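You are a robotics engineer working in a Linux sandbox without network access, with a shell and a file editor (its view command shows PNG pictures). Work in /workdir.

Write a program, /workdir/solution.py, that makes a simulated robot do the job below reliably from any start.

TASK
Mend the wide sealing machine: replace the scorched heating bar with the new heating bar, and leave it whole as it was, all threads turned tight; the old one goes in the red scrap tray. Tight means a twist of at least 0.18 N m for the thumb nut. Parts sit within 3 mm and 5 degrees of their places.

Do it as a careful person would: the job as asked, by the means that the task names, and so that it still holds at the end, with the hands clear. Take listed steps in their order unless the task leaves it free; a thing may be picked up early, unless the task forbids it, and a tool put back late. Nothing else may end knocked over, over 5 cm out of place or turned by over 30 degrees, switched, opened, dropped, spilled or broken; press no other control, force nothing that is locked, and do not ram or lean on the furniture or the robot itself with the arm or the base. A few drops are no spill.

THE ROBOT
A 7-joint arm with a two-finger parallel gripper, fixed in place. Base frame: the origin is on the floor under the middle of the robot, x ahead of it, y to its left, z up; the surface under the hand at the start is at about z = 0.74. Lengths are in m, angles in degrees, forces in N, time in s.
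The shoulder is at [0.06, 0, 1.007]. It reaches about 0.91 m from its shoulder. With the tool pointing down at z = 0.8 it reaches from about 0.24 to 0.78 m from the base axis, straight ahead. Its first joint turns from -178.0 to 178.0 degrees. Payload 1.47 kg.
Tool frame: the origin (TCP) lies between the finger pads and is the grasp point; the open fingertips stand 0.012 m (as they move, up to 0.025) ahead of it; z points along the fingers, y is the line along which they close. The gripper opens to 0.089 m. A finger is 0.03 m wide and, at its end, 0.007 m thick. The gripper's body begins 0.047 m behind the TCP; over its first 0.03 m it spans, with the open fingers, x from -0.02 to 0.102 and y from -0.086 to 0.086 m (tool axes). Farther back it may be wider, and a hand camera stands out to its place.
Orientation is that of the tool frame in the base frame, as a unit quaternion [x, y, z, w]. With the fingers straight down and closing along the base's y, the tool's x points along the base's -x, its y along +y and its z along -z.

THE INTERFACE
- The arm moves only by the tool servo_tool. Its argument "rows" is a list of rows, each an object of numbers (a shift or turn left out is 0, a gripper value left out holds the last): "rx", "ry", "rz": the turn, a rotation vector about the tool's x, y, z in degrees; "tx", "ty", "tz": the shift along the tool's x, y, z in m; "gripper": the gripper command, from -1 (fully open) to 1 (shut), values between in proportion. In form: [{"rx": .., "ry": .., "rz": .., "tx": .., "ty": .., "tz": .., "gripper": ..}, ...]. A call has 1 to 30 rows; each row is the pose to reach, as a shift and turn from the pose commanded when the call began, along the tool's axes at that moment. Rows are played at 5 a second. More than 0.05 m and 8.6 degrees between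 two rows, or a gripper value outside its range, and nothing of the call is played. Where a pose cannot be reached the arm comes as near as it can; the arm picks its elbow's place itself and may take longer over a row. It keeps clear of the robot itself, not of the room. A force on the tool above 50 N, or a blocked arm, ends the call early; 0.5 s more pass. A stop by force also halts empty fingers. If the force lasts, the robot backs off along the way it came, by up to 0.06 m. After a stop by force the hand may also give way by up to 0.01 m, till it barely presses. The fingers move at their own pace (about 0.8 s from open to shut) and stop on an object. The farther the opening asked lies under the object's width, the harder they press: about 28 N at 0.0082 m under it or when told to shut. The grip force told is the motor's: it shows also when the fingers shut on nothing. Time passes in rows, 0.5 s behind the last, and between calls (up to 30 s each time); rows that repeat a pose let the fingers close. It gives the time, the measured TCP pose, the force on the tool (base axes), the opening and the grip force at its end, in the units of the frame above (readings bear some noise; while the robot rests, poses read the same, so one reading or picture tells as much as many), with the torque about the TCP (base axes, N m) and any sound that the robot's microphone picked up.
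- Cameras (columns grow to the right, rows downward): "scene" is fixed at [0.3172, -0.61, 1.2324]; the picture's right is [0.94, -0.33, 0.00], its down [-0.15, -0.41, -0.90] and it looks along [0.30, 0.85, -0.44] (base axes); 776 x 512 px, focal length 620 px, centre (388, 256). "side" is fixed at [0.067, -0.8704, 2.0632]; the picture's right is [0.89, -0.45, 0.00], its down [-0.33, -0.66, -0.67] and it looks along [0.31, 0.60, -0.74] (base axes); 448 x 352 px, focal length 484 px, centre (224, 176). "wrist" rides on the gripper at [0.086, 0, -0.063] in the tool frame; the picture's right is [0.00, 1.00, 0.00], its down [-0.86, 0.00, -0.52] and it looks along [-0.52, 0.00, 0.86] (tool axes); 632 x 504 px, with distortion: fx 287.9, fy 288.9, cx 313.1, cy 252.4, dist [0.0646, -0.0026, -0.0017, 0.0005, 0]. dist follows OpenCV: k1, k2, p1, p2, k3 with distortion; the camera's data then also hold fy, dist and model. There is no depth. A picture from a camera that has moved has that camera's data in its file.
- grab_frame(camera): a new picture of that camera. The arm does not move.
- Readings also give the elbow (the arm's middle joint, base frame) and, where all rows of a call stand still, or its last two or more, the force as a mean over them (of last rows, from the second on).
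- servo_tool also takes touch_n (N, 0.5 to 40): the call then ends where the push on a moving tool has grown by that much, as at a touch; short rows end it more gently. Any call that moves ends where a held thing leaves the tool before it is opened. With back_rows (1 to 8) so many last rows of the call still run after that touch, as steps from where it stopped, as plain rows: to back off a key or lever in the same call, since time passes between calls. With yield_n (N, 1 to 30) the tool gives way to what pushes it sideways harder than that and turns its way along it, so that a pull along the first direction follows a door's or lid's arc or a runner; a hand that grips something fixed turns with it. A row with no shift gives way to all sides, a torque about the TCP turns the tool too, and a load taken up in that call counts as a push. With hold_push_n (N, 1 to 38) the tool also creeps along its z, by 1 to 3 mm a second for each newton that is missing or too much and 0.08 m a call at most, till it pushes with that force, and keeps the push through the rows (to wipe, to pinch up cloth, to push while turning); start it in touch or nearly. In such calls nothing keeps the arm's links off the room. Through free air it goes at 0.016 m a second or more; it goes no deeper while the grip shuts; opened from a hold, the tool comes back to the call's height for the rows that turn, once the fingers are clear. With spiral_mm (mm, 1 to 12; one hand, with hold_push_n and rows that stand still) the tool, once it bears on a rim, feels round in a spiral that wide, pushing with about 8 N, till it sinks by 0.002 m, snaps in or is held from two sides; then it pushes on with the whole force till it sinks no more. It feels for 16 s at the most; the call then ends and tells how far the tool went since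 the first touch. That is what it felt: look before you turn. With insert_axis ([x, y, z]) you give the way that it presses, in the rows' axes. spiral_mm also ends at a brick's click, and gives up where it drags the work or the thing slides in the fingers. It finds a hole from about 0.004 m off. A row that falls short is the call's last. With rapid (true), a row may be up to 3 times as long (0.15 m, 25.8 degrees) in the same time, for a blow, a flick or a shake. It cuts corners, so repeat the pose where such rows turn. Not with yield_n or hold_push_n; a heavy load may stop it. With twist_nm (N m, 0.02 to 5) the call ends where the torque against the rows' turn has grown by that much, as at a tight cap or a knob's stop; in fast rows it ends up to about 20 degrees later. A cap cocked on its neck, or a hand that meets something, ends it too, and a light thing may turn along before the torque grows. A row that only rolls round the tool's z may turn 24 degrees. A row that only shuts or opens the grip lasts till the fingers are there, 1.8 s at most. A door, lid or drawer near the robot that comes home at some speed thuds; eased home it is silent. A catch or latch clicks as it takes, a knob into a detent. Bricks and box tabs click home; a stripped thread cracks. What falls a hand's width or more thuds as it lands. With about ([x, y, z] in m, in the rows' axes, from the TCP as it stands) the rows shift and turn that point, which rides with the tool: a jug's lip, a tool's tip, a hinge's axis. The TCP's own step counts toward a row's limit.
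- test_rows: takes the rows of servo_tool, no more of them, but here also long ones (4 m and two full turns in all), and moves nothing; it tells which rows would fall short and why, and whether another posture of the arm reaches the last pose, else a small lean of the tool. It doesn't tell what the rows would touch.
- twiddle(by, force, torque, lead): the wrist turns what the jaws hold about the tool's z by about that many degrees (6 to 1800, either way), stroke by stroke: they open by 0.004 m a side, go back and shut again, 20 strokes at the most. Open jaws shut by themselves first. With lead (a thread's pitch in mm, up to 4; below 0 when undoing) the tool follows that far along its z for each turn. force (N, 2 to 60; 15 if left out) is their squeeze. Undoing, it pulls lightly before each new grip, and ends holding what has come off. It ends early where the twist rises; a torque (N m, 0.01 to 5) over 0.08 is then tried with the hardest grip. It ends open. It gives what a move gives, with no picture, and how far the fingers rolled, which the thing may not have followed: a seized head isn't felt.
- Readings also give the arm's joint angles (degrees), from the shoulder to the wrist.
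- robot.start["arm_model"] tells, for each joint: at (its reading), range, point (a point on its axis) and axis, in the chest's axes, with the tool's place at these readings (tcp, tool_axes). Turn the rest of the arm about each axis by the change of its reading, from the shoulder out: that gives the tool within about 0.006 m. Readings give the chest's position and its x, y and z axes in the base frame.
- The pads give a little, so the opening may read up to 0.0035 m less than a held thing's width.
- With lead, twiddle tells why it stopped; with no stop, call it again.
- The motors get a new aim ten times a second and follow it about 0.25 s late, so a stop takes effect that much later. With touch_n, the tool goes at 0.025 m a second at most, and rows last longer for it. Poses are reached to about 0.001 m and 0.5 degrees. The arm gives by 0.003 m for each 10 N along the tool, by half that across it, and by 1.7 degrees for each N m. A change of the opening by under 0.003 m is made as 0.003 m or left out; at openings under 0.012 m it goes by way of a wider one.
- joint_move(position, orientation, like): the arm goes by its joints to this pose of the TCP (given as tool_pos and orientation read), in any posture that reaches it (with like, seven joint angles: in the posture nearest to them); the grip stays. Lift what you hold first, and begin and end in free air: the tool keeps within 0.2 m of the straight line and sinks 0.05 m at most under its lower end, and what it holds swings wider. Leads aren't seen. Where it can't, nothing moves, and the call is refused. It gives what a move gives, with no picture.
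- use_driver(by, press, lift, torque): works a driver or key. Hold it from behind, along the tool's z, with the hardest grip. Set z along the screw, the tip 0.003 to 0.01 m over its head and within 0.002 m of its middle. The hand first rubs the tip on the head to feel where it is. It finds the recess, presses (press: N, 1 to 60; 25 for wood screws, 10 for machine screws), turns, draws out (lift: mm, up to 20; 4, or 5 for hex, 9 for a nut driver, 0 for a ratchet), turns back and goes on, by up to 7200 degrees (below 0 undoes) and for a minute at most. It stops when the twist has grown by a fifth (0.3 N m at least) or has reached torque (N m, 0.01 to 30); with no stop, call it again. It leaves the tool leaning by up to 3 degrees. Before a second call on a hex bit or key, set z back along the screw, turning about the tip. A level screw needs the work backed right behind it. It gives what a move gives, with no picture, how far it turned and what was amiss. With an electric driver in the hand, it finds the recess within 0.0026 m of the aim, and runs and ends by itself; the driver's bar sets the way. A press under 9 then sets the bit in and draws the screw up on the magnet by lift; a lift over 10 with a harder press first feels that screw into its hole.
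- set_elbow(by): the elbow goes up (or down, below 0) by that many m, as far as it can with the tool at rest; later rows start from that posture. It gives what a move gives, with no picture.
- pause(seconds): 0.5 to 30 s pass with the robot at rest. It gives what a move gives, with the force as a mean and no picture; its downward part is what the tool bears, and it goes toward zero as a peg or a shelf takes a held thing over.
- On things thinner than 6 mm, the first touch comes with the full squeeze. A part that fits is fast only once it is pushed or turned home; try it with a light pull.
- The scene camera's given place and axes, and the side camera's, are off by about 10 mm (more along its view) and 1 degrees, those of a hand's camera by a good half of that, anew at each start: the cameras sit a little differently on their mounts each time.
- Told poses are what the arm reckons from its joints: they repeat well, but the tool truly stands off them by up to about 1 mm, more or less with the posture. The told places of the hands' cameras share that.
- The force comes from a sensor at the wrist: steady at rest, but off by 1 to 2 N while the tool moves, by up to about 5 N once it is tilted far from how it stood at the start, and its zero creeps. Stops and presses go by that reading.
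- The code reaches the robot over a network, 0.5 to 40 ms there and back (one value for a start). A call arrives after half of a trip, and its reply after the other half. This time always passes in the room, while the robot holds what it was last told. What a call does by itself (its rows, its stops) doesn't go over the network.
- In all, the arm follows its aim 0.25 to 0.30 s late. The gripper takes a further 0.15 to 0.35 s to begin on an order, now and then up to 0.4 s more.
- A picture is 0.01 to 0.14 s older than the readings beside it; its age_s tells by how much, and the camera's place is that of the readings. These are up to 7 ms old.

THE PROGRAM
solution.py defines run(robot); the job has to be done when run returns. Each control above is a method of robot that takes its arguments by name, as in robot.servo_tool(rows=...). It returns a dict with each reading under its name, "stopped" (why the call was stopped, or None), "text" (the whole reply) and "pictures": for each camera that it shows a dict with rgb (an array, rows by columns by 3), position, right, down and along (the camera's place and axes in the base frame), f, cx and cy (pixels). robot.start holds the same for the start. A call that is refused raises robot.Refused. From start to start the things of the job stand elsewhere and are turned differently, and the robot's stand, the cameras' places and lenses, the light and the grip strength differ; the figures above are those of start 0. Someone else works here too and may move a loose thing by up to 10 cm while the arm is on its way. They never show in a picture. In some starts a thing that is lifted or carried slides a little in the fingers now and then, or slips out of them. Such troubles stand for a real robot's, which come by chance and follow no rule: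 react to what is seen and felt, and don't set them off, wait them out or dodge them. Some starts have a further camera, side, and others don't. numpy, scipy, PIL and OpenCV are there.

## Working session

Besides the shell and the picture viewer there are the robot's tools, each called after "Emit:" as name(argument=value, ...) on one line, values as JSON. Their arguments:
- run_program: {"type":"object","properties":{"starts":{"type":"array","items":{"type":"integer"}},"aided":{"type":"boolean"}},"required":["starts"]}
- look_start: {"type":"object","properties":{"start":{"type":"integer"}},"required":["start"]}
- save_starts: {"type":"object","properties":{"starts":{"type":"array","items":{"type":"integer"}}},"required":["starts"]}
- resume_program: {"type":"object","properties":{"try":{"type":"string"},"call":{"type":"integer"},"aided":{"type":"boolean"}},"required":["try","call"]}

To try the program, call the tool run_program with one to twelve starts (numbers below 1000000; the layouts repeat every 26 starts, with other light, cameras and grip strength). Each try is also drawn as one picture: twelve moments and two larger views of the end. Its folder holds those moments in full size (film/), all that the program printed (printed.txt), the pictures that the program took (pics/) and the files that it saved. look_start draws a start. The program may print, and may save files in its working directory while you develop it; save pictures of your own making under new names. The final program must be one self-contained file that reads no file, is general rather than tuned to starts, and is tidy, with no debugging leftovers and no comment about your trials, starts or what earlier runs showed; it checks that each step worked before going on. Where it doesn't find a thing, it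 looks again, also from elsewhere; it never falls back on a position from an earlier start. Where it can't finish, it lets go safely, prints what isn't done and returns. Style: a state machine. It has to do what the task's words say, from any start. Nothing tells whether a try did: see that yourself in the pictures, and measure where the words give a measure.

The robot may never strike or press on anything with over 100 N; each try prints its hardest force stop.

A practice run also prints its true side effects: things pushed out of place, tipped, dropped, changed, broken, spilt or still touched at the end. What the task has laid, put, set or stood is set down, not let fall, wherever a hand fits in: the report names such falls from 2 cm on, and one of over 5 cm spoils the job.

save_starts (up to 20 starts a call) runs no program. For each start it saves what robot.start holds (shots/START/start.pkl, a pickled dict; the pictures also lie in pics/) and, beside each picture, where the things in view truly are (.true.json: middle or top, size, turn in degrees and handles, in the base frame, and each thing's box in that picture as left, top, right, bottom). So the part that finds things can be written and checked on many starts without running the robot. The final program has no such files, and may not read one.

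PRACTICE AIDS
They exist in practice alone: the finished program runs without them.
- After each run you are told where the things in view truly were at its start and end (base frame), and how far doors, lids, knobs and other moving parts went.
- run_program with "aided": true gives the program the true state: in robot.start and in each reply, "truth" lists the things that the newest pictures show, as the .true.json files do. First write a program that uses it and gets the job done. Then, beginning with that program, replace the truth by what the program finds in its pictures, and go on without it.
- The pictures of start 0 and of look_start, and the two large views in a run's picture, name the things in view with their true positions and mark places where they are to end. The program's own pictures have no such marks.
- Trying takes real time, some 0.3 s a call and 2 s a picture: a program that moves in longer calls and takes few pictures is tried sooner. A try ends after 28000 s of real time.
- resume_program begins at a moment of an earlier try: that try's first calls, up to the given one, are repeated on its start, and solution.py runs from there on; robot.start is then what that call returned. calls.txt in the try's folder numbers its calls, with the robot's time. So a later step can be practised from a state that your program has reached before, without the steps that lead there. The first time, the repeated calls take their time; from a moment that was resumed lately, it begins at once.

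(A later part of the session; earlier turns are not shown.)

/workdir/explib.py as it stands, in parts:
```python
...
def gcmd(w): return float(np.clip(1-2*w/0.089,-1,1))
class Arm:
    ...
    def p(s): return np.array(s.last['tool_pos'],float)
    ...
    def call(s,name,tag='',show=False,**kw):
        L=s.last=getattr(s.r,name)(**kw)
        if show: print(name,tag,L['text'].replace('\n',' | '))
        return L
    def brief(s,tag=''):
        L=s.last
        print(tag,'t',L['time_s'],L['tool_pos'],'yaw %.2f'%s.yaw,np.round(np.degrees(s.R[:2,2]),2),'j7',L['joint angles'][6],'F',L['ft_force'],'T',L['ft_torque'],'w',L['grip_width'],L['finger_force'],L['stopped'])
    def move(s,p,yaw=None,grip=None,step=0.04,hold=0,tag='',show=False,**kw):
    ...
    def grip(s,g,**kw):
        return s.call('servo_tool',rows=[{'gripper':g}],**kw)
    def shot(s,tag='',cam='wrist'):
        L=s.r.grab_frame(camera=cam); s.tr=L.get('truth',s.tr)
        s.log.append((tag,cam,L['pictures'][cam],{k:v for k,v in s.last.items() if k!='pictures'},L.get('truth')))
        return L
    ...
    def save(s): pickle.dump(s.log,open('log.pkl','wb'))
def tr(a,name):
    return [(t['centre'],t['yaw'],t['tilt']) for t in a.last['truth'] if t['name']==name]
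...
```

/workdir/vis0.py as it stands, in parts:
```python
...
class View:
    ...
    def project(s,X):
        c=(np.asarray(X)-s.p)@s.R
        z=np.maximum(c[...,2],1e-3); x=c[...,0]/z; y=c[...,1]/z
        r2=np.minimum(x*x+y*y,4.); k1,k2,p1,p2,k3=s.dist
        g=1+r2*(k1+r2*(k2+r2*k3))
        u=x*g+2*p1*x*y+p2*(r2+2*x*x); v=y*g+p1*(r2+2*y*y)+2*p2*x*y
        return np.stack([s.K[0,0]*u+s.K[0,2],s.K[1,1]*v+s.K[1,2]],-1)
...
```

View /workdir/v/m.png

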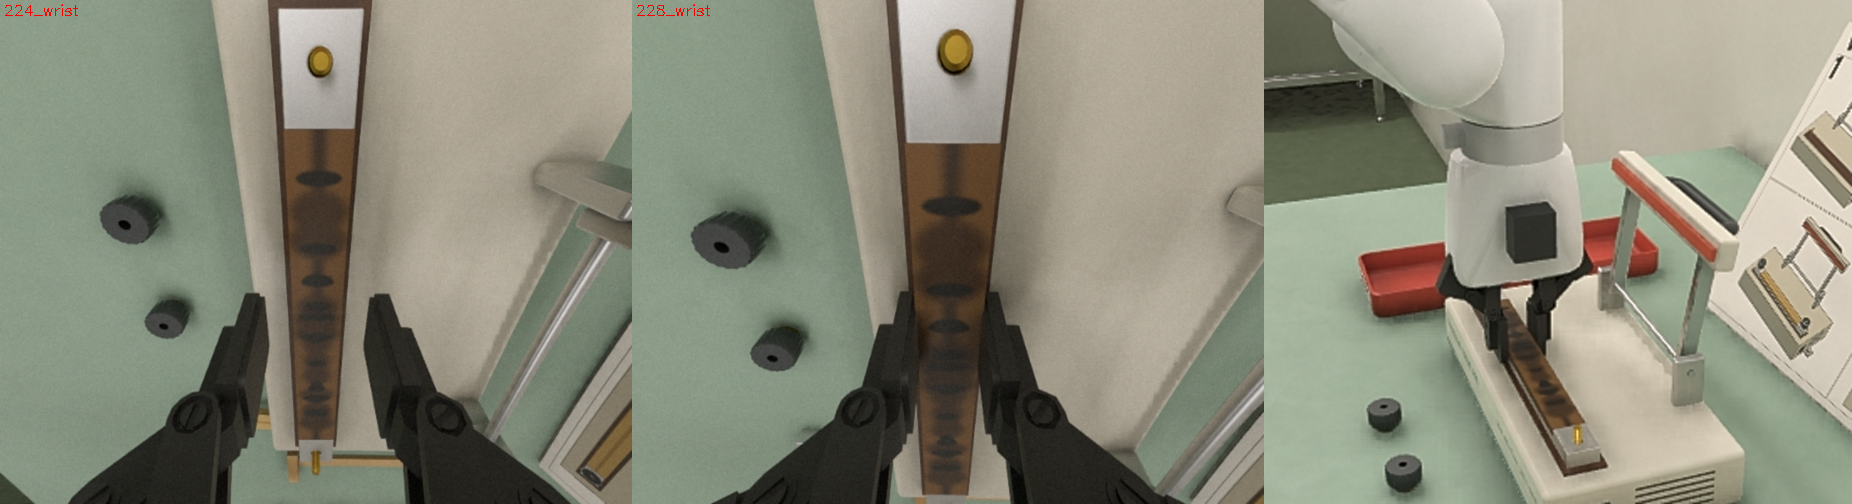

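```bash
cd /workdir; cat > e4.py <<'E'
def run(robot):
    a=Arm(robot)
    p0=a.p; R0=a.R
    cmd=[np.zeros(3),Rot.identity()]
    def go(ts,rv=(0,0,0),n=1,hold=0,**kw):
        t=np.array(ts,float); r=Rot.from_rotvec(rv,degrees=True)
        d=cmd[1].inv().apply(t-cmd[0]); w=(cmd[1].inv()*r).as_rotvec(degrees=True)
        rows=[dict(zip(('tx','ty','tz','rx','ry','rz'),map(float,np.r_[d,w]*i/n))) for i in list(range(1,n+1))+[n]*hold]
        a.call('servo_tool',rows=rows,**kw); cmd[0]=t; cmd[1]=r
        e=R0.T@(a.p-p0); er=Rot.from_matrix(R0.T@a.R).as_rotvec(degrees=True)
        print(np.round(t*1000,1),rv,'err',np.round((e-t)*1000,1),np.round(er-rv,2),a.last['ft_force'],a.last['ft_torque'],(a.last['stopped'] or '')[:30],tr(a,'scorched heating bar'))
    for z in (4,8,12,16,25): go([0,0,-z/1000],n=2)
    a.shot('held')
    for i in range(3): go([0,0,-0.025])
    for i in range(4): go([0.0002*(i+1),0,-0.025])
    for i in range(4): go([0.0,0,-0.025],(0,0,0.1*(i+1)))
    go([0,0,-0.025],hold=5)
    go([0,0.02,-0.025],n=1); go([0,0,-0.025],n=1); go([0,0.02,-0.025],n=8); go([0,0,-0.025],n=8)
    for off in ((0,0),(0.001,0),(0.002,0),(0.003,0),(0,0.001),(0,0.002),(0,0.003)):
        print('offset',off)
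        go([off[0],off[1],-0.028],n=2); go([off[0],off[1],-0.0185],n=6); go([off[0],off[1],-0.015],n=6)
        go([0,0,-0.028],n=4) if 0 else go([off[0],off[1],-0.028],n=4)
    a.save()
E
cat explib.py e4.py > solution.py
```

```text
(no output)
```

Emit:
resume_program(try="007_start0", call=192, aided=true)

```text
start 0: the program ran to its end; ended at 368 s after 50 calls; force stops 0; side effects: seal bar old is still touched; picture: runs/008_start0/film.png
truly, at the start (base frame, m): new heating bar middle [0.53, -0.106, 0.746], turned -8.0 degrees; thumb nut middle [0.53, 0.198, 0.817], turned -90.0 degrees; thumb nut middle [0.53, -0.038, 0.817], turned -90.0 degrees; scorched heating bar middle [0.53, 0.08, 0.801], turned -90.0 degrees; scrap tray top [0.59, 0.35, 0.744], turned -90.0 degrees; press bar middle [0.649, 0.08, 0.908], turned to 100.0 degrees (shut 0.0, open 100.0); red scrap tray middle [0.59, 0.35, 0.754], turned -90.0 degrees
truly, at the end (base frame, m): new heating bar middle [0.53, -0.106, 0.746], turned -8.0 degrees; thumb nut middle [0.42, 0.121, 0.75], turned 1.0 degrees; thumb nut middle [0.42, 0.04, 0.75], turned -152.0 degrees; scorched heating bar middle [0.533, 0.08, 0.829], turned -91.0 degrees; scrap tray top [0.59, 0.35, 0.744], turned -90.0 degrees; press bar middle [0.649, 0.08, 0.908], turned to 100.0 degrees (shut 0.0, open 100.0); red scrap tray middle [0.59, 0.35, 0.754], turned -90.0 degrees; bar rest middle [0.58, -0.195, 0.746], turned 0.0 degrees; leaflet middle [0.861, 0.031, 0.873], turned -86.0 degrees
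truly, parts that move: press bar turns from 0 (shut) to 100 (open) degrees: 100 at the start, 100 to 100 on the way, 100 at the end
.825], -90.0, 0)]
[  2.   0. -28.] (0, 0, 0) err [-0.2 -0.1 -0.7] [ 0.16 -0.16  0.49] [0.2, 0.7, -0.8] [-0.04, 0.02, 0.0]  [([0.53, 0.082, 0.83], -90.0, 0)]
offset (0.003, 0)
[  3.   0. -28.] (0, 0, 0) err [ 0.5 -0.4 -1. ] [ 0.16 -0.16  0.49] [0.2, 0.4, -1.0] [-0.01, 0.02, -0.01]  [([0.529, 0.084, 0.83], -90.0, 0)]
[  3.    0.  -18.5] (0, 0, 0) err [ 1.   1.4 -5.5] [-0.16 -0.16  0.49] [-0.2, 0.4, 7.0] [0.07, 0.1, 0.01]  [([0.531, 0.084, 0.825], -90.0, 0)]
[  3.   0. -15.] (0, 0, 0) err [ 1.   1.5 -9. ] [-0.16 -0.16  0.49] [-4.6, -0.6, 14.8] [0.03, 0.21, 0.02]  [([0.531, 0.084, 0.825], -90.0, 0)]
[  3.   0. -28.] (0, 0, 0) err [ 0.5 -0.  -0.4] [ 0.16 -0.16  0.49] [0.1, 0.3, -0.9] [0.02, 0.01, 0.0]  [([0.53, 0.084, 0.83], -90.0, 0)]
offset (0, 0.001)
[  0.   1. -28.] (0, 0, 0) err [ 0.8  0.2 -0. ] [ 0.16 -0.16  0.49] [-0.1, 0.5, -0.9] [-0.02, -0.03, -0.01]  [([0.531, 0.081, 0.829], -90.0, 0)]
[  0.    1.  -18.5] (0, 0, 0) err [ 0.5  0.7 -3.9] [-0.    0.49  0.65] [0.6, 0.5, 3.6] [0.37, 0.0, -0.03]  [([0.532, 0.081, 0.823], -90.0, 1)]
[  0.   1. -15.] (0, 0, 0) err [ 0.4  0.9 -4.3] [0.08 0.41 0.65] [-0.1, -0.9, 5.6] [0.29, 0.08, 0.01]  [([0.532, 0.081, 0.819], -90.0, 3)]
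[  0.   1. -28.] (0, 0, 0) err [ 0.2  0.8 -1.4] [-0.16 -0.32  0.16] [0.1, 0.5, -1.0] [-0.01, 0.0, -0.01]  [([0.532, 0.08, 0.83], -90.0, 2)]
offset (0, 0.002)
[  0.   2. -28.] (0, 0, 0) err [ 0.1 -0.4 -0.9] [-0.08 -0.41  0.16] [0.3, 0.7, -1.0] [-0.06, 0.04, -0.01]  [([0.531, 0.08, 0.829], -90.0, 2)]
[  0.    2.  -18.5] (0, 0, 0) err [ 0.3 -0.4 -1.7] [-0.08 -0.08  0.49] [-0.7, 0.5, 1.1] [0.05, 0.04, -0.18]  [([0.532, 0.08, 0.82], -90.0, 2)]
[  0.   2. -15.] (0, 0, 0) err [ 0.1 -0.4 -3.3] [-0.08  0.41  0.49] [-2.2, -0.4, 4.9] [0.32, 0.1, -0.17]  [([0.532, 0.08, 0.818], -90.0, 3)]
[  0.   2. -28.] (0, 0, 0) err [-0.1 -0.2 -0.5] [-0.08 -0.24  0.49] [-0.9, 1.0, -1.3] [-0.04, 0.1, -0.19]  [([0.532, 0.08, 0.828], -90.0, 3)]
offset (0, 0.003)
[  0.   3. -28.] (0, 0, 0) err [ 0.1 -0.2 -0.6] [ 0.   -0.32  0.81] [-2.2, 0.5, -1.2] [-0.12, 0.09, -0.35]  [([0.532, 0.08, 0.828], -91.0, 3)]
[  0.    3.  -18.5] (0, 0, 0) err [ 0.3 -0.8 -1. ] [-0.08 -0.24  0.65] [-1.6, 0.9, 0.2] [-0.1, 0.03, -0.27]  [([0.532, 0.08, 0.82], -91.0, 3)]
[  0.   3. -15.] (0, 0, 0) err [ 0.  -0.4 -3.6] [-0.08  0.24  0.73] [-3.2, -0.2, 4.9] [0.26, 0.15, -0.32]  [([0.532, 0.08, 0.818], -91.0, 3)]
[  0.   3. -28.] (0, 0, 0) err [ 0.4 -0.3 -0.8] [ 0.08 -0.08  0.81] [-1.9, 0.9, -1.4] [0.09, 0.12, -0.35]  [([0.533, 0.08, 0.829], -91.0, 3)]
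```

```bash
cd /workdir; cat runs/008_start0/printed.txt | head -30
```

```text
[ 0.  0. -4.] (0, 0, 0) err [-0.2 -0.4  0.1] [-0.    0.16 -0.  ] [0.0, 0.3, -0.8] [0.01, -0.01, -0.01]  [([0.53, 0.08, 0.805], -90.0, 0)]
[ 0.  0. -8.] (0, 0, 0) err [ 0.8 -0.3 -0.7] [-0.    0.16 -0.  ] [0.1, 0.2, -0.9] [0.05, 0.0, -0.02]  [([0.53, 0.081, 0.809], -90.0, 0)]
[  0.   0. -12.] (0, 0, 0) err [-0.2  0.4 -1.1] [-0.    0.16 -0.  ] [0.1, 0.1, -0.8] [0.04, 0.02, 0.0]  [([0.531, 0.08, 0.814], -90.0, 0)]
[  0.   0. -16.] (0, 0, 0) err [ 0.2 -0.4 -0.7] [-0.    0.16 -0.  ] [0.1, 0.1, -1.1] [0.05, 0.02, -0.01]  [([0.529, 0.08, 0.817], -90.0, 0)]
[  0.   0. -25.] (0, 0, 0) err [ 0.4 -0.2 -0.7] [ 0.08 -0.24  0.  ] [0.2, 0.4, -1.2] [0.01, 0.0, -0.01]  [([0.53, 0.08, 0.827], -90.0, 0)]
[  0.   0. -25.] (0, 0, 0) err [ 0.2 -0.2 -0.4] [ 0.24 -0.24  0.  ] [0.3, 0.3, -1.4] [0.02, 0.02, -0.01]  [([0.53, 0.08, 0.826], -90.0, 0)]
[  0.   0. -25.] (0, 0, 0) err [ 0.2 -0.2 -0.4] [ 0.24 -0.24  0.  ] [0.2, 0.3, -1.2] [0.01, 0.01, -0.01]  [([0.53, 0.08, 0.826], -90.0, 0)]
[  0.   0. -25.] (0, 0, 0) err [ 0.2 -0.2 -0.4] [ 0.24 -0.24  0.  ] [0.4, 0.2, -1.2] [0.03, 0.04, 0.0]  [([0.53, 0.08, 0.826], -90.0, 0)]
[  0.2   0.  -25. ] (0, 0, 0) err [ 0.  -0.2 -0.4] [ 0.24 -0.24  0.  ] [0.5, 0.2, -1.3] [0.04, 0.04, -0.01]  [([0.53, 0.08, 0.826], -90.0, 0)]
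[  0.4   0.  -25. ] (0, 0, 0) err [ 1.1 -0.  -1.1] [ 0.24 -0.24  0.  ] [0.6, -0.2, -1.3] [0.09, 0.06, -0.01]  [([0.53, 0.081, 0.827], -90.0, 0)]
[  0.6   0.  -25. ] (0, 0, 0) err [ 0.7 -0.  -1. ] [ 0.24 -0.24  0.  ] [0.4, 0.0, -1.3] [0.05, 0.05, -0.02]  [([0.53, 0.081, 0.827], -90.0, 0)]
[  0.8   0.  -25. ] (0, 0, 0) err [ 0.5 -0.  -1.1] [ 0.24 -0.24  0.  ] [0.5, 0.2, -1.3] [0.03, 0.07, -0.01]  [([0.53, 0.081, 0.827], -90.0, 0)]
[  0.   0. -25.] (0, 0, 0.1) err [ 0.4 -0.3 -0.1] [ 0.24 -0.24  0.39] [-0.1, 0.1, -1.2] [0.05, -0.04, -0.01]  [([0.529, 0.08, 0.826], -90.0, 0)]
[  0.   0. -25.] (0, 0, 0.2) err [ 0.3 -0.2 -0.4] [ 0.24 -0.24  0.29] [0.2, 0.1, -1.1] [0.04, 0.0, 0.0]  [([0.529, 0.08, 0.826], -90.0, 0)]
[  0.   0. -25.] (0, 0, 0.30000000000000004) err [ 0.3 -0.3 -0.3] [ 0.24 -0.24  0.19] [0.1, 0.0, -1.2] [0.07, -0.01, -0.01]  [([0.529, 0.08, 0.826], -90.0, 0)]
[  0.   0. -25.] (0, 0, 0.4) err [ 0.3 -0.2 -0.3] [ 0.24 -0.24  0.09] [0.1, 0.0, -1.0] [0.07, -0.01, 0.0]  [([0.529, 0.08, 0.826], -90.0, 0)]
[  0.   0. -25.] (0, 0, 0) err [ 0.3 -0.3 -0.3] [ 0.24 -0.24  0.49] [-0.1, 0.1, -1.1] [0.05, -0.04, 0.0]  [([0.529, 0.08, 0.826], -90.0, 0)]
[  0.  20. -25.] (0, 0, 0) err [-0.2  0.8 -0.1] [ 0.24 -0.24  0.65] [-0.2, 0.2, -1.1] [0.04, -0.04, -0.01]  [([0.55, 0.08, 0.826], -90.0, 0)]
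[  0.   0. -25.] (0, 0, 0) err [ 0.7 -0.5 -0.8] [ 0.16 -0.16  0.49] [0.5, 0.3, -0.9] [0.02, 0.06, 0.0]  [([0.529, 0.081, 0.827], -90.0, 0)]
[  0.  20. -25.] (0, 0, 0) err [ 0.1  0.1 -1.1] [ 0.16 -0.16  0.65] [0.2, 0.3, -1.1] [0.01, 0.01, -0.01]  [([0.55, 0.08, 0.827], -90.0, 0)]
[  0.   0. -25.] (0, 0, 0) err [ 0.6  0.5 -0.9] [ 0.16 -0.16  0.49] [0.3, 0.2, -1.1] [0.04, 0.03, 0.0]  [([0.53, 0.081, 0.827], -90.0, 0)]
offset (0, 0)
[  0.   0. -28.] (0, 0, 0) err [ 0.6 -0.  -0.8] [ 0.24 -0.24  0.49] [0.1, 0.0, -0.6] [0.07, 0.01, -0.02]  [([0.53, 0.081, 0.83], -90.0, 0)]
[  0.    0.  -18.5] (0, 0, 0) err [ 0.8  0.1 -0.4] [ 0.24 -0.24  0.49] [0.4, 0.1, -1.0] [0.02, 0.02, 0.01]  [([0.53, 0.081, 0.82], -90.0, 0)]
[  0.   0. -15.] (0, 0, 0) err [ 0.8  0.1 -1. ] [ 0.24 -0.24  0.49] [0.2, 0.0, -0.6] [0.05, 0.03, 0.0]  [([0.53, 0.081, 0.817], -90.0, 0)]
[  0.   0. -28.] (0, 0, 0) err [ 0.9 -0.1 -0.6] [ 0.24 -0.24  0.49] [0.3, 0.3, -1.0] [0.02, 0.04, 0.0]  [([0.53, 0.081, 0.83], -90.0, 0)]
offset (0.001, 0)
[  1.   0. -28.] (0, 0, 0) err [ 0.8  0.2 -1. ] [ 0.24 -0.24  0.49] [0.0, 0.3, -0.8] [0.02, -0.01, -0.01]  [([0.53, 0.082, 0.83], -90.0, 0)]
[  1.    0.  -18.5] (0, 0, 0) err [ 0.1 -0.6  0.4] [ 0.24 -0.24  0.32] [1.0, -1.0, -1.2] [0.05, 0.06, 0.12]  [([0.529, 0.081, 0.819], -90.0, 0)]
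[  1.   0. -15.] (0, 0, 0) err [ 0.  -0.  -0.3] [ 0.16 -0.16  0.49] [0.4, 0.2, -0.7] [-0.02, 0.01, 0.01]  [([0.53, 0.081, 0.816], -90.0, 0)]
```

```bash
cd /workdir; sed -n 31,36p runs/008_start0/printed.txt; cat > e5.py <<'E'
def run(robot):
    a=Arm(robot)
    a.grip(gcmd(0.04)); a.move(a.p+[0,0,0.1])
    n=np.array([0.42,0.04,0.75])
    a.move(n+[0,0,0.17],140); a.move(n+[0,0,0.06],140); a.shot(); a.move(n+[0,0,0.018],140,step=0.01); a.grip(1); a.shot('held')
    a.move(a.p+[0,0,0.09]); s=np.array([0.53,-0.038,0.852])
    a.move(s,140); a.shot('hover'); a.brief('hover')
    a.move(s+[0.002,0,-0.003],140,hold=1); a.brief('off')
    a.call('servo_tool',show=True,rows=[{}]*10,hold_push_n=6,spiral_mm=4); print(tr(a,'thumb nut')); a.shot('on')
    c=a.p; c[:2]=s[:2]
    a.call('servo_tool',show=True,rows=[{'rz':12.*i} for i in range(1,11)],hold_push_n=4); print(tr(a,'thumb nut'))
    z=a.p[2]
    a.call('servo_tool',rows=[{'tz':-0.004}]*2); print('pull',round(a.p[2]-z,4),a.last['ft_force'],tr(a,'thumb nut'))
    a.call('servo_tool',rows=[{'tz':0.004}]*2); a.brief()
    for k in range(24):
        c[2]=a.p[2]
        a.grip(gcmd(0.036)); a.move(c,140)
        a.call('servo_tool',rows=[{'gripper':1}]+[{'rz':10.*i,'tz':0.00033*i/12} for i in range(1,13)],twist_nm=0.1); a.brief(k)
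        if a.last['stopped']: break
    print(tr(a,'thumb nut'))
    for k in range(25):
        a.call('servo_tool',rows=[{'rz':1.5}]*3); print('  ',round(a.yaw,1),a.last['ft_torque'],a.last['ft_force'],tr(a,'thumb nut'))
        if abs(a.last['ft_torque'][2])>0.8: break
    a.save()
E
cat explib.py e5.py > solution.py
```

```text
[  1.   0. -28.] (0, 0, 0) err [ 0.1 -0.3 -1.3] [ 0.16 -0.16  0.49] [0.1, 0.4, -0.7] [0.01, 0.02, 0.0]  [([0.529, 0.081, 0.83], -90.0, 0)]
offset (0.002, 0)
[  2.   0. -28.] (0, 0, 0) err [ 0.3  0.3 -0.6] [ 0.16 -0.16  0.49] [0.0, 0.4, -0.9] [-0.01, 0.0, -0.02]  [([0.53, 0.082, 0.829], -90.0, 0)]
[  2.    0.  -18.5] (0, 0, 0) err [ 0.8  1.4 -5.3] [ 0.08 -0.08  0.49] [-1.9, 0.1, 9.0] [-0.31, 0.07, -0.2]  [([0.531, 0.083, 0.825], -90.0, 0)]
[  2.   0. -15.] (0, 0, 0) err [ 0.8  1.8 -8.6] [-0.16 -0.16  0.49] [-2.4, -1.0, 13.6] [-0.27, 0.12, -0.17]  [([0.532, 0.083, 0.825], -90.0, 0)]
[  2.   0. -28.] (0, 0, 0) err [-0.2 -0.1 -0.7] [ 0.16 -0.16  0.49] [0.2, 0.7, -0.8] [-0.04, 0.02, 0.0]  [([0.53, 0.082, 0.83], -90.0, 0)]
```

Emit:
resume_program(try="007_start0", call=192, aided=true)

```text
start 0: the program ran to its end; ended at 522 s after 96 calls; force stops 0; side effects: seal nut is still touched; picture: runs/009_start0/film.png
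truly, at the start (base frame, m): new heating bar middle [0.53, -0.106, 0.746], turned -8.0 degrees; thumb nut middle [0.53, 0.198, 0.817], turned -90.0 degrees; thumb nut middle [0.53, -0.038, 0.817], turned -90.0 degrees; scorched heating bar middle [0.53, 0.08, 0.801], turned -90.0 degrees; scrap tray top [0.59, 0.35, 0.744], turned -90.0 degrees; press bar middle [0.649, 0.08, 0.908], turned to 100.0 degrees (shut 0.0, open 100.0); red scrap tray middle [0.59, 0.35, 0.754], turned -90.0 degrees
truly, at the end (base frame, m): new heating bar middle [0.53, -0.106, 0.746], turned -8.0 degrees; thumb nut middle [0.42, 0.121, 0.75], turned 1.0 degrees; thumb nut middle [0.53, -0.038, 0.817], turned 176.0 degrees; scorched heating bar middle [0.53, 0.08, 0.801], turned -90.0 degrees; press bar middle [0.649, 0.08, 0.908], turned to 100.0 degrees (shut 0.0, open 100.0); bar rest middle [0.58, -0.195, 0.746], turned 0.0 degrees; shrimp cracker pack middle [0.56, -0.353, 0.767], turned 95.0 degrees; soy cracker pack middle [0.479, -0.353, 0.767], turned -16.0 degrees; leaflet middle [0.861, 0.031, 0.873], turned -86.0 degrees; soy cracker pack middle [0.641, -0.353, 0.767], turned -154.0 degrees; red scrap tray middle [0.59, 0.35, 0.754], turned -90.0 degrees; seaweed cracker pack middle [0.56, -0.434, 0.767], turned 58.0 degrees; soy cracker pack middle [0.479, -0.434, 0.767], turned -53.0 degrees; seaweed cracker pack middle [0.641, -0.434, 0.767], turned 169.0 degrees
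truly, parts that move: press bar turns from 0 (shut) to 100 (open) degrees: 100 at the start, 100 to 100 on the way, 100 at the end
 -159.0, 0)]
   130.9 [-0.06, -0.06, 0.05] [0.3, 0.6, 0.5] [([0.42, 0.121, 0.75], 1.0, 0), ([0.53, -0.038, 0.817], -161.0, 0)]
   129.4 [-0.05, -0.05, 0.07] [1.3, 0.4, 0.4] [([0.42, 0.121, 0.75], 1.0, 0), ([0.53, -0.038, 0.817], -162.0, 0)]
   128.0 [-0.12, 0.08, 0.07] [-1.0, 0.6, 2.1] [([0.42, 0.121, 0.75], 1.0, 0), ([0.53, -0.038, 0.817], -163.0, 0)]
   126.5 [0.02, -0.1, 0.07] [0.9, 0.1, 0.2] [([0.42, 0.121, 0.75], 1.0, 0), ([0.53, -0.038, 0.817], -165.0, 0)]
   125.0 [-0.09, 0.02, 0.07] [-1.0, 0.9, 1.1] [([0.42, 0.121, 0.75], 1.0, 0), ([0.53, -0.038, 0.817], -166.0, 0)]
   123.5 [-0.11, -0.08, 0.08] [-0.7, 0.7, 1.0] [([0.42, 0.121, 0.75], 1.0, 0), ([0.53, -0.038, 0.817], -167.0, 0)]
   122.0 [-0.08, -0.1, 0.1] [-2.5, 0.6, 2.7] [([0.42, 0.121, 0.75], 1.0, 0), ([0.53, -0.038, 0.817], -167.0, 0)]
   120.4 [-0.1, -0.07, 0.11] [-2.3, 0.9, 2.2] [([0.42, 0.121, 0.75], 1.0, 0), ([0.53, -0.038, 0.817], -169.0, 0)]
   119.1 [-0.03, -0.25, 0.04] [-1.2, 0.4, 0.9] [([0.42, 0.121, 0.75], 1.0, 0), ([0.53, -0.038, 0.817], -170.0, 0)]
   117.5 [0.03, -0.08, 0.08] [0.7, 0.5, 0.6] [([0.42, 0.121, 0.75], 1.0, 0), ([0.53, -0.038, 0.817], -171.0, 0)]
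   116.0 [0.0, -0.14, 0.16] [0.8, 0.6, 0.4] [([0.42, 0.121, 0.75], 1.0, 0), ([0.53, -0.038, 0.817], -173.0, 0)]
   114.7 [-0.08, -0.07, 0.24] [1.6, 0.6, 0.7] [([0.42, 0.121, 0.75], 1.0, 0), ([0.53, -0.038, 0.817], -174.0, 0)]
   113.3 [-0.06, 0.07, 0.11] [0.8, 0.7, 0.3] [([0.42, 0.121, 0.75], 1.0, 0), ([0.53, -0.038, 0.817], -175.0, 0)]
   111.5 [-0.12, 0.25, 0.17] [0.2, 0.7, 0.7] [([0.42, 0.121, 0.75], 1.0, 0), ([0.53, -0.038, 0.817], -176.0, 0)]
   110.2 [-0.25, 0.13, 0.23] [2.7, 1.0, 0.5] [([0.42, 0.121, 0.75], 1.0, 0), ([0.53, -0.038, 0.817], -177.0, 0)]
   108.8 [-0.11, -0.29, 0.17] [0.1, 1.0, 0.7] [([0.42, 0.121, 0.75], 1.0, 0), ([0.53, -0.038, 0.817], -178.0, 0)]
   107.2 [-0.2, 0.29, 0.19] [2.2, 0.4, 0.5] [([0.42, 0.121, 0.75], 1.0, 0), ([0.53, -0.038, 0.817], -179.0, 0)]
   105.7 [-0.21, 0.32, 0.24] [2.2, 0.5, 0.1] [([0.42, 0.121, 0.75], 1.0, 0), ([0.53, -0.038, 0.817], 180.0, 0)]
   104.3 [0.07, 0.06, 0.15] [-2.1, 0.0, 2.8] [([0.42, 0.121, 0.75], 1.0, 0), ([0.53, -0.038, 0.817], 179.0, 0)]
   102.5 [0.11, -0.21, 0.18] [-3.2, 0.2, 2.4] [([0.42, 0.121, 0.75], 1.0, 0), ([0.53, -0.038, 0.817], 178.0, 0)]
   101.3 [-0.2, 0.31, 0.22] [2.1, 0.3, 0.1] [([0.42, 0.121, 0.75], 1.0, 0), ([0.53, -0.038, 0.817], 177.0, 0)]
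   99.7 [-0.06, 0.3, 0.21] [3.0, 0.3, 0.4] [([0.42, 0.121, 0.75], 1.0, 0), ([0.53, -0.038, 0.817], 176.0, 0)]
```

```bash
cd /workdir; head -32 runs/009_start0/printed.txt | sed 's/| joint angles.*chest axes[^|]*|/|/; s/stopped in row/row/' | cut -c1-420
```

```text
hover t 318.9 [0.5305, -0.0382, 0.851] yaw 139.76 [-0.04 -0.11] j7 35.5 F [0.4, 0.1, 0.6] T [0.01, 0.06, 0.0] w 0.0265 28.0 None
off t 319.9 [0.5318, -0.0381, 0.8498] yaw 140.12 [0.08 0.22] j7 34.7 F [0.4, 0.1, 0.5] T [0.0, 0.07, -0.01] w 0.0265 28.1 None
servo_tool  time_s: 325.4 | tool_pos: [0.5307, -0.0378, 0.8411] | orientation: [0.94, -0.341, 0.0, 0.003] | ft_force: [0.4, -0.3, 1.6] | mean force: [-0.53, -0.7, 5.45] | ft_torque: [-0.03, 0.04, 0.0] | grip_width: 0.0265 | finger_force: 27.9 | row 10: it sank and bears again, or is held from two sides; the commanded pose is now the measured one
[([0.42, 0.121, 0.75], 1.0, 0), ([0.53, -0.038, 0.823], -151.0, 0)]
servo_tool  time_s: 328.0 | tool_pos: [0.5298, -0.0378, 0.8407] | orientation: [-0.171, 0.985, 0.0, -0.002] | ft_force: [-2.5, 0.4, 4.2] | ft_torque: [0.0, 0.04, 0.02] | grip_width: 0.0265 | finger_force: 27.5 | joint angles: [9.1, 11.0, -14.0, 126.2, 3.9, 43.4, 152.9] | elbow: [0.167, 0.0038, 1.2849] | joints allow a turn about the tool's z of: [20.0, -340.0] | chest position: [-0.0, 0.0, 1.0069] | chest axes: [[1.0
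[([0.42, 0.121, 0.75], 1.0, 0), ([0.53, -0.038, 0.823], 88.0, 0)]
pull 0.0 [-0.5, 0.8, -6.0] [([0.42, 0.121, 0.75], 1.0, 0), ([0.53, -0.038, 0.823], 89.0, 0)]
 t 329.9 [0.5298, -0.0378, 0.8407] yaw 19.92 [-0.36  0.05] j7 152.7 F [-5.9, 1.7, 1.6] T [-0.07, 0.12, -0.04] w 0.0265 28.2 None
0 t 339.9 [0.5296, -0.038, 0.8391] yaw 20.04 [-0.21 -0.15] j7 152.7 F [-2.3, 1.4, 1.8] T [0.04, 0.25, 0.01] w 0.0265 27.9 None
1 t 348.4 [0.5301, -0.0379, 0.8391] yaw 20.04 [0.09 0.13] j7 152.1 F [-0.2, 0.9, 0.9] T [-0.09, 0.05, 0.03] w 0.0265 28.1 None
2 t 358.3 [0.53, -0.0377, 0.8388] yaw 20.15 [-0.27  0.19] j7 151.9 F [0.3, 0.8, 0.7] T [-0.05, 0.06, 0.0] w 0.0265 28.1 None
3 t 367.4 [0.53, -0.0378, 0.8383] yaw 20.04 [-0.02  0.11] j7 151.9 F [1.4, 3.4, 0.7] T [-0.06, 0.05, 0.02] w 0.0265 27.3 None
4 t 376.4 [0.5303, -0.0376, 0.8375] yaw 19.81 [-0.21 -0.15] j7 152.3 F [0.4, 0.4, 0.5] T [-0.05, 0.05, 0.02] w 0.0265 27.9 None
5 t 385.8 [0.5298, -0.0377, 0.8373] yaw 20.04 [-0.07 -0.25] j7 152.0 F [-2.5, 1.9, 1.8] T [-0.11, 0.06, -0.01] w 0.0265 28.5 None
6 t 394.3 [0.5299, -0.0375, 0.8367] yaw 19.92 [ 0.25 -0.07] j7 151.9 F [2.1, 3.6, 0.7] T [-0.09, 0.04, 0.03] w 0.0265 27.4 None
7 t 403.4 [0.53, -0.0376, 0.8358] yaw 20.04 [-0.02  0.11] j7 151.6 F [0.3, 1.4, 0.6] T [-0.14, 0.05, 0.0] w 0.0265 27.9 None
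8 t 412.4 [0.53, -0.0376, 0.8357] yaw 20.04 [-0.13  0.09] j7 151.4 F [-0.3, 0.9, 0.7] T [-0.08, -0.02, -0.01] w 0.0265 27.6 None
9 t 421.7 [0.5302, -0.0376, 0.8353] yaw 20.04 [0. 0.] j7 151.5 F [-0.1, 0.5, 0.4] T [-0.04, 0.01, -0.03] w 0.0265 27.8 None
10 t 430.4 [0.5301, -0.0376, 0.8352] yaw 20.15 [0. 0.] j7 152.1 F [0.8, 3.3, 0.5] T [-0.07, -0.06, 0.0] w 0.0265 27.7 None
11 t 440.3 [0.5302, -0.0377, 0.8347] yaw 19.81 [0. 0.] j7 152.4 F [0.1, 0.5, 0.7] T [-0.06, -0.01, 0.02] w 0.0265 28.6 None
12 t 449.4 [0.5302, -0.0376, 0.8345] yaw 19.92 [-0.11 -0.02] j7 152.2 F [0.8, 3.5, 0.3] T [-0.15, -0.01, -0.01] w 0.0265 27.7 None
13 t 458.9 [0.5306, -0.0376, 0.8343] yaw 20.04 [ 0.47 -0.03] j7 151.9 F [1.3, 3.1, 0.2] T [-0.19, -0.06, 0.01] w 0.0265 27.9 None
14 t 468.4 [0.5306, -0.0375, 0.8341] yaw 19.92 [ 0.13 -0.09] j7 151.9 F [3.1, -0.5, 0.6] T [0.02, 0.05, 0.02] w 0.0265 28.2 None
15 t 477.2 [0.5306, -0.0376, 0.834] yaw 20.39 [0.21 0.15] j7 151.2 F [3.4, 2.2, 0.2] T [-0.03, 0.0, 0.01] w 0.0265 28.0 None
16 t 486.5 [0.5297, -0.0378, 0.8333] yaw 20.04 [-0.25  0.07] j7 151.4 F [0.0, 1.0, 0.4] T [-0.09, 0.02, 0.03] w 0.0265 28.0 None
17 t 492.7 [0.5301, -0.0376, 0.8336] yaw 136.57 [ 0.38 -0.28] j7 38.1 F [0.2, 0.5, 1.1] T [-0.06, -0.02, -0.07] w 0.0265 28.2 row 3: the torque grew by the amount asked; the commanded pose is now the measured one
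[([0.42, 0.121, 0.75], 1.0, 0), ([0.53, -0.038, 0.817], -155.0, 0)]
   135.5 [-0.08, -0.01, 0.05] [0.2, 0.4, 0.5] [([0.42, 0.121, 0.75], 1.0, 0), ([0.53, -0.038, 0.817], -156.0, 0)]
   133.8 [-0.07, -0.02, 0.04] [-0.1, 0.6, 0.7] [([0.42, 0.121, 0.75], 1.0, 0), ([0.53, -0.038, 0.817], -158.0, 0)]
   132.4 [-0.07, 0.01, 0.05] [-0.1, 0.5, 0.7] [([0.42, 0.121, 0.75], 1.0, 0), ([0.53, -0.038, 0.817], -159.0, 0)]
   130.9 [-0.06, -0.06, 0.05] [0.3, 0.6, 0.5] [([0.42, 0.121, 0.75], 1.0, 0), ([0.53, -0.038, 0.817], -161.0, 0)]
   129.4 [-0.05, -0.05, 0.07] [1.3, 0.4, 0.4] [([0.42, 0.121, 0.75], 1.0, 0), ([0.53, -0.038, 0.817], -162.0, 0)]
```

```bash
cd /workdir; tail -2 runs/009_start0/calls.txt; cat > e6.py <<'E'
def run(robot):
    a=Arm(robot)
    def nut(): return [t[1] for t in tr(a,'thumb nut') if t[0][0]>0.5]
    c=np.array([0.53,-0.0377,0.8338])
    for j in range(2):
        a.grip(gcmd(0.036)); a.move(c,140); a.brief('open'); a.grip(1); a.brief('shut')
        for k in range(12):
            L=a.call('servo_tool',rows=[{'rz':2.*i} for i in (1,2,3,4,5,5)]); print('  ',round(a.yaw,1),a.last['ft_torque'],a.last['ft_force'],nut(),{k:v for k,v in L.items() if 'sound' in k or 'heard' in k})
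    a.call('pause',seconds=3,show=True)
E
cat explib.py e6.py > solution.py
```

```text
287 520.6 s servo_tool
288 521.8 s servo_tool
```

Emit:
resume_program(try="009_start0", call=287, aided=true)

```text
start 0: the program ran to its end; ended at 577 s after 31 calls; force stops 0; side effects: seal nut is still touched; picture: runs/010_start0/film.png
truly, at the start (base frame, m): new heating bar middle [0.53, -0.106, 0.746], turned -8.0 degrees; thumb nut middle [0.53, 0.198, 0.817], turned -90.0 degrees; thumb nut middle [0.53, -0.038, 0.817], turned -90.0 degrees; scorched heating bar middle [0.53, 0.08, 0.801], turned -90.0 degrees; scrap tray top [0.59, 0.35, 0.744], turned -90.0 degrees; press bar middle [0.649, 0.08, 0.908], turned to 100.0 degrees (shut 0.0, open 100.0); red scrap tray middle [0.59, 0.35, 0.754], turned -90.0 degrees
truly, at the end (base frame, m): new heating bar middle [0.53, -0.106, 0.746], turned -8.0 degrees; thumb nut middle [0.42, 0.121, 0.75], turned 1.0 degrees; thumb nut middle [0.53, -0.038, 0.817], turned 159.0 degrees; scorched heating bar middle [0.53, 0.08, 0.801], turned -90.0 degrees; press bar middle [0.649, 0.08, 0.908], turned to 100.0 degrees (shut 0.0, open 100.0); bar rest middle [0.58, -0.195, 0.746], turned 0.0 degrees; shrimp cracker pack middle [0.56, -0.353, 0.767], turned 95.0 degrees; soy cracker pack middle [0.479, -0.353, 0.767], turned -16.0 degrees; leaflet middle [0.861, 0.031, 0.873], turned -86.0 degrees; soy cracker pack middle [0.641, -0.353, 0.767], turned -154.0 degrees; red scrap tray middle [0.59, 0.35, 0.754], turned -90.0 degrees; seaweed cracker pack middle [0.56, -0.434, 0.767], turned 58.0 degrees; soy cracker pack middle [0.479, -0.434, 0.767], turned -53.0 degrees; seaweed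 cracker pack middle [0.641, -0.434, 0.767], turned 169.0 degrees
truly, parts that move: press bar turns from 0 (shut) to 100 (open) degrees: 100 at the start, 100 to 100 on the way, 100 at the end
open t 523.4 [0.5297, -0.0383, 0.8339] yaw 139.76 [ 0.43 -0.16] j7 34.8 F [-0.1, 0.3, 0.3] T [-0.04, -0.01, 0.0] w 0.036 0.0 None
shut t 524.5 [0.5301, -0.0378, 0.8341] yaw 139.76 [ 0.43 -0.16] j7 34.8 F [1.1, 1.5, 0.4] T [-0.12, -0.13, -0.08] w 0.0269 28.4 None
   130.3 [-0.22, -0.02, 0.37] [0.1, 1.3, 0.9] [176.0] {}
   120.7 [-0.14, 0.25, 0.45] [1.0, 3.3, 0.9] [169.0] {}
   110.5 [0.0, 0.01, 0.3] [1.3, 2.7, 0.2] [166.0] {}
   100.2 [-0.03, 0.03, 0.22] [0.7, 0.4, 0.3] [166.0] {}
   90.4 [-0.1, -0.29, 0.26] [-1.6, 0.4, 1.1] [166.0] {}
   80.5 [-0.03, 0.02, 0.27] [2.7, -0.2, 0.5] [165.0] {}
   70.4 [-0.11, -0.1, 0.18] [1.9, 0.5, 0.5] [165.0] {}
   60.7 [-0.11, 0.09, 0.23] [-0.1, 0.8, 1.2] [165.0] {}
   50.4 [-0.26, -0.01, 0.23] [0.1, 0.6, 0.7] [164.0] {}
   40.2 [-0.03, -0.02, 0.25] [0.3, 0.6, 0.2] [164.0] {}
   30.5 [0.07, 0.2, 0.18] [1.3, 2.1, 0.7] [164.0] {}
   20.4 [0.08, 0.02, 0.21] [0.0, 0.2, 0.6] [163.0] {}
open t 550.7 [0.5303, -0.0375, 0.834] yaw 140.12 [ 0.07 -0.15] j7 34.5 F [-0.1, 0.5, 0.1] T [-0.08, -0.02, -0.01] w 0.0357 0.0 None
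shut t 552.1 [0.5303, -0.0375, 0.8342] yaw 140.23 [ 0.07 -0.15] j7 34.5 F [-0.1, 0.4, 0.7] T [-0.04, 0.07, 0.14] w 0.0269 28.1 None
   130.2 [-0.1, 0.09, 0.26] [0.7, 0.7, 0.8] [163.0] {}
   120.4 [-0.03, 0.05, 0.3] [0.1, 0.8, 0.4] [163.0] {}
   110.4 [-0.11, 0.09, 0.36] [-1.4, 0.7, 1.6] [162.0] {}
   100.6 [-0.09, 0.04, 0.28] [1.4, 2.8, 0.5] [162.0] {}
   90.2 [-0.02, 0.03, 0.25] [2.2, 0.5, 0.1] [162.0] {}
   80.7 [-0.14, -0.26, 0.29] [0.9, 3.0, 0.5] [161.0] {}
   70.5 [-0.04, 0.21, 0.19] [0.0, 0.2, 0.8] [161.0] {}
   60.2 [-0.07, 0.23, 0.14] [-1.8, 0.6, 2.5] [161.0] {}
   50.9 [-0.08, -0.13, 0.54] [0.0, 1.1, 0.9] [160.0] {}
   40.3 [0.06, 0.1, 0.17] [0.1, -0.1, 0.7] [160.0] {}
   30.1 [-0.03, -0.04, 0.18] [-0.1, 0.2, 0.3] [160.0] {}
   20.8 [-0.27, -0.04, 0.43] [1.2, 0.7, 0.3] [159.0] {}
pause  time_s: 576.7 | tool_pos: [0.5311, -0.0373, 0.8338] | orientation: [-0.176, 0.984, -0.001, 0.001] | ft_force: [1.1, -0.4, 0.6] | mean force: [1.19, 0.23, 0.39] | ft_torque: [0.04, 0.01, -0.01] | grip_width: 0.0265 | finger_force: 28.3 | joint angles: [13.1, 12.0, -17.9, 126.7, 5.4, 41.9, 151.2] | elbow: [0.1699, 0.009, 1.2829] | chest position: [0.0001, 0.0, 1.0069] | chest axes: [[1.0, 0.0, 0.0], [0.0, 1.0, 0.0], [0.0, 0.0, 1.0]]
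```

```bash
cd /workdir; cat > col.py <<'E'
from vis0 import *
import json,collections
S=collections.defaultdict(list)
for s in range(40):
    d=pickle.load(open(f'shots/{s}/start.pkl','rb')); v=View(d['pictures']['wrist'])
    th=json.load(open(f'shots/{s}/pics/000_wrist.true.json'))['things']
    im=cv2.blur(v.rgb.astype(np.float32),(3,3))+1
    top=im[:300].reshape(-1,3); g=top[(top[:,1]>top[:,0]*1.02)&(top[:,1]>100)]
    tab=np.median(g,0); S['table'].append(tab)
    def samp(name,p,pick=None):
        u=v.project(np.array(p))
        if 8<u[0]<624 and 8<u[1]<305:
            x,y=np.round(u).astype(int); w=im[y-4:y+5,x-4:x+5].reshape(-1,3)
            if pick=='dark': c=w[np.argsort(w.sum(1))[len(w)//4]]
            elif pick=='gold': c=w[np.argsort(w[:,0]-w[:,2])[-len(w)//4]]
            elif pick=='bright': c=w[np.argsort(w[:,2])[-len(w)//6]]
            else: c=np.median(w,0)
            S[name].append(np.log(c/tab))
    for t in th:
        if 'centre' not in t: continue
        c=np.array(t['centre']); a=np.radians(t.get('yaw',0)); e=np.array([np.cos(a),np.sin(a),0])
        if t['name']=='thumb nut': samp('nut',c+[0,0,.01],'dark')
        if t['name']=='new heating bar':
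            samp('gold',c+[0,0,.006]+0.05*e,'gold'); samp('silver',c+[0,0,.006]+0.112*e,'bright'); samp('silver',c+[0,0,.006]-0.112*e,'bright')
        if t['name']=='scorched heating bar':
            samp('brown',c+[0,0,.006]); samp('cream',c+[0.05,0,-.011])
        if t['name']=='red scrap tray': samp('red',c-[0,0,.01])
        if t['name']=='bar rest': samp('wood',c+[0.075,0,.006],'gold'); samp('wood',c+[-0.075,0,.006],'gold')
T=np.array(S.pop('table')); print('table',T.min(0),T.max(0), np.log(T[:,0]/T[:,1]).min(),np.log(T[:,0]/T[:,1]).max(),np.log(T[:,2]/T[:,1]).min(),np.log(T[:,2]/T[:,1]).max())
for k,v in S.items():
    v=np.array(v); f=np.c_[v[:,1],v[:,0]-v[:,1],v[:,2]-v[:,1]]
    print(k,len(v),'G,R-G,B-G p10/50/90'); print(np.round(np.percentile(f,[5,50,95],axis=0).T,2).tolist())
E
python3 col.py
```

```text
table [114.44444  131.88889  118.666664] [191.33333 208.55556 192.66667] -0.1640557 -0.029181382 -0.17614599 -0.032707386
gold 18 G,R-G,B-G p10/50/90
[[-0.12, -0.07, 0.04], [0.25, 0.28, 0.3], [-0.35, -0.31, -0.25]]
silver 36 G,R-G,B-G p10/50/90
[[-0.06, 0.14, 0.28], [0.1, 0.13, 0.15], [0.01, 0.09, 0.11]]
nut 48 G,R-G,B-G p10/50/90
[[-1.16, -0.92, -0.66], [0.06, 0.09, 0.12], [0.04, 0.08, 0.1]]
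brown 28 G,R-G,B-G p10/50/90
[[-1.06, -0.94, -0.7], [0.23, 0.3, 0.37], [-0.14, -0.07, -0.02]]
cream 23 G,R-G,B-G p10/50/90
[[0.08, 0.14, 0.18], [0.14, 0.15, 0.15], [0.03, 0.03, 0.04]]
red 12 G,R-G,B-G p10/50/90
[[-0.78, -0.7, -0.65], [0.84, 0.9, 0.94], [-0.07, -0.05, -0.03]]
wood 21 G,R-G,B-G p10/50/90
[[-0.25, -0.18, 0.07], [0.17, 0.31, 0.35], [-0.35, -0.26, 0.01]]
```

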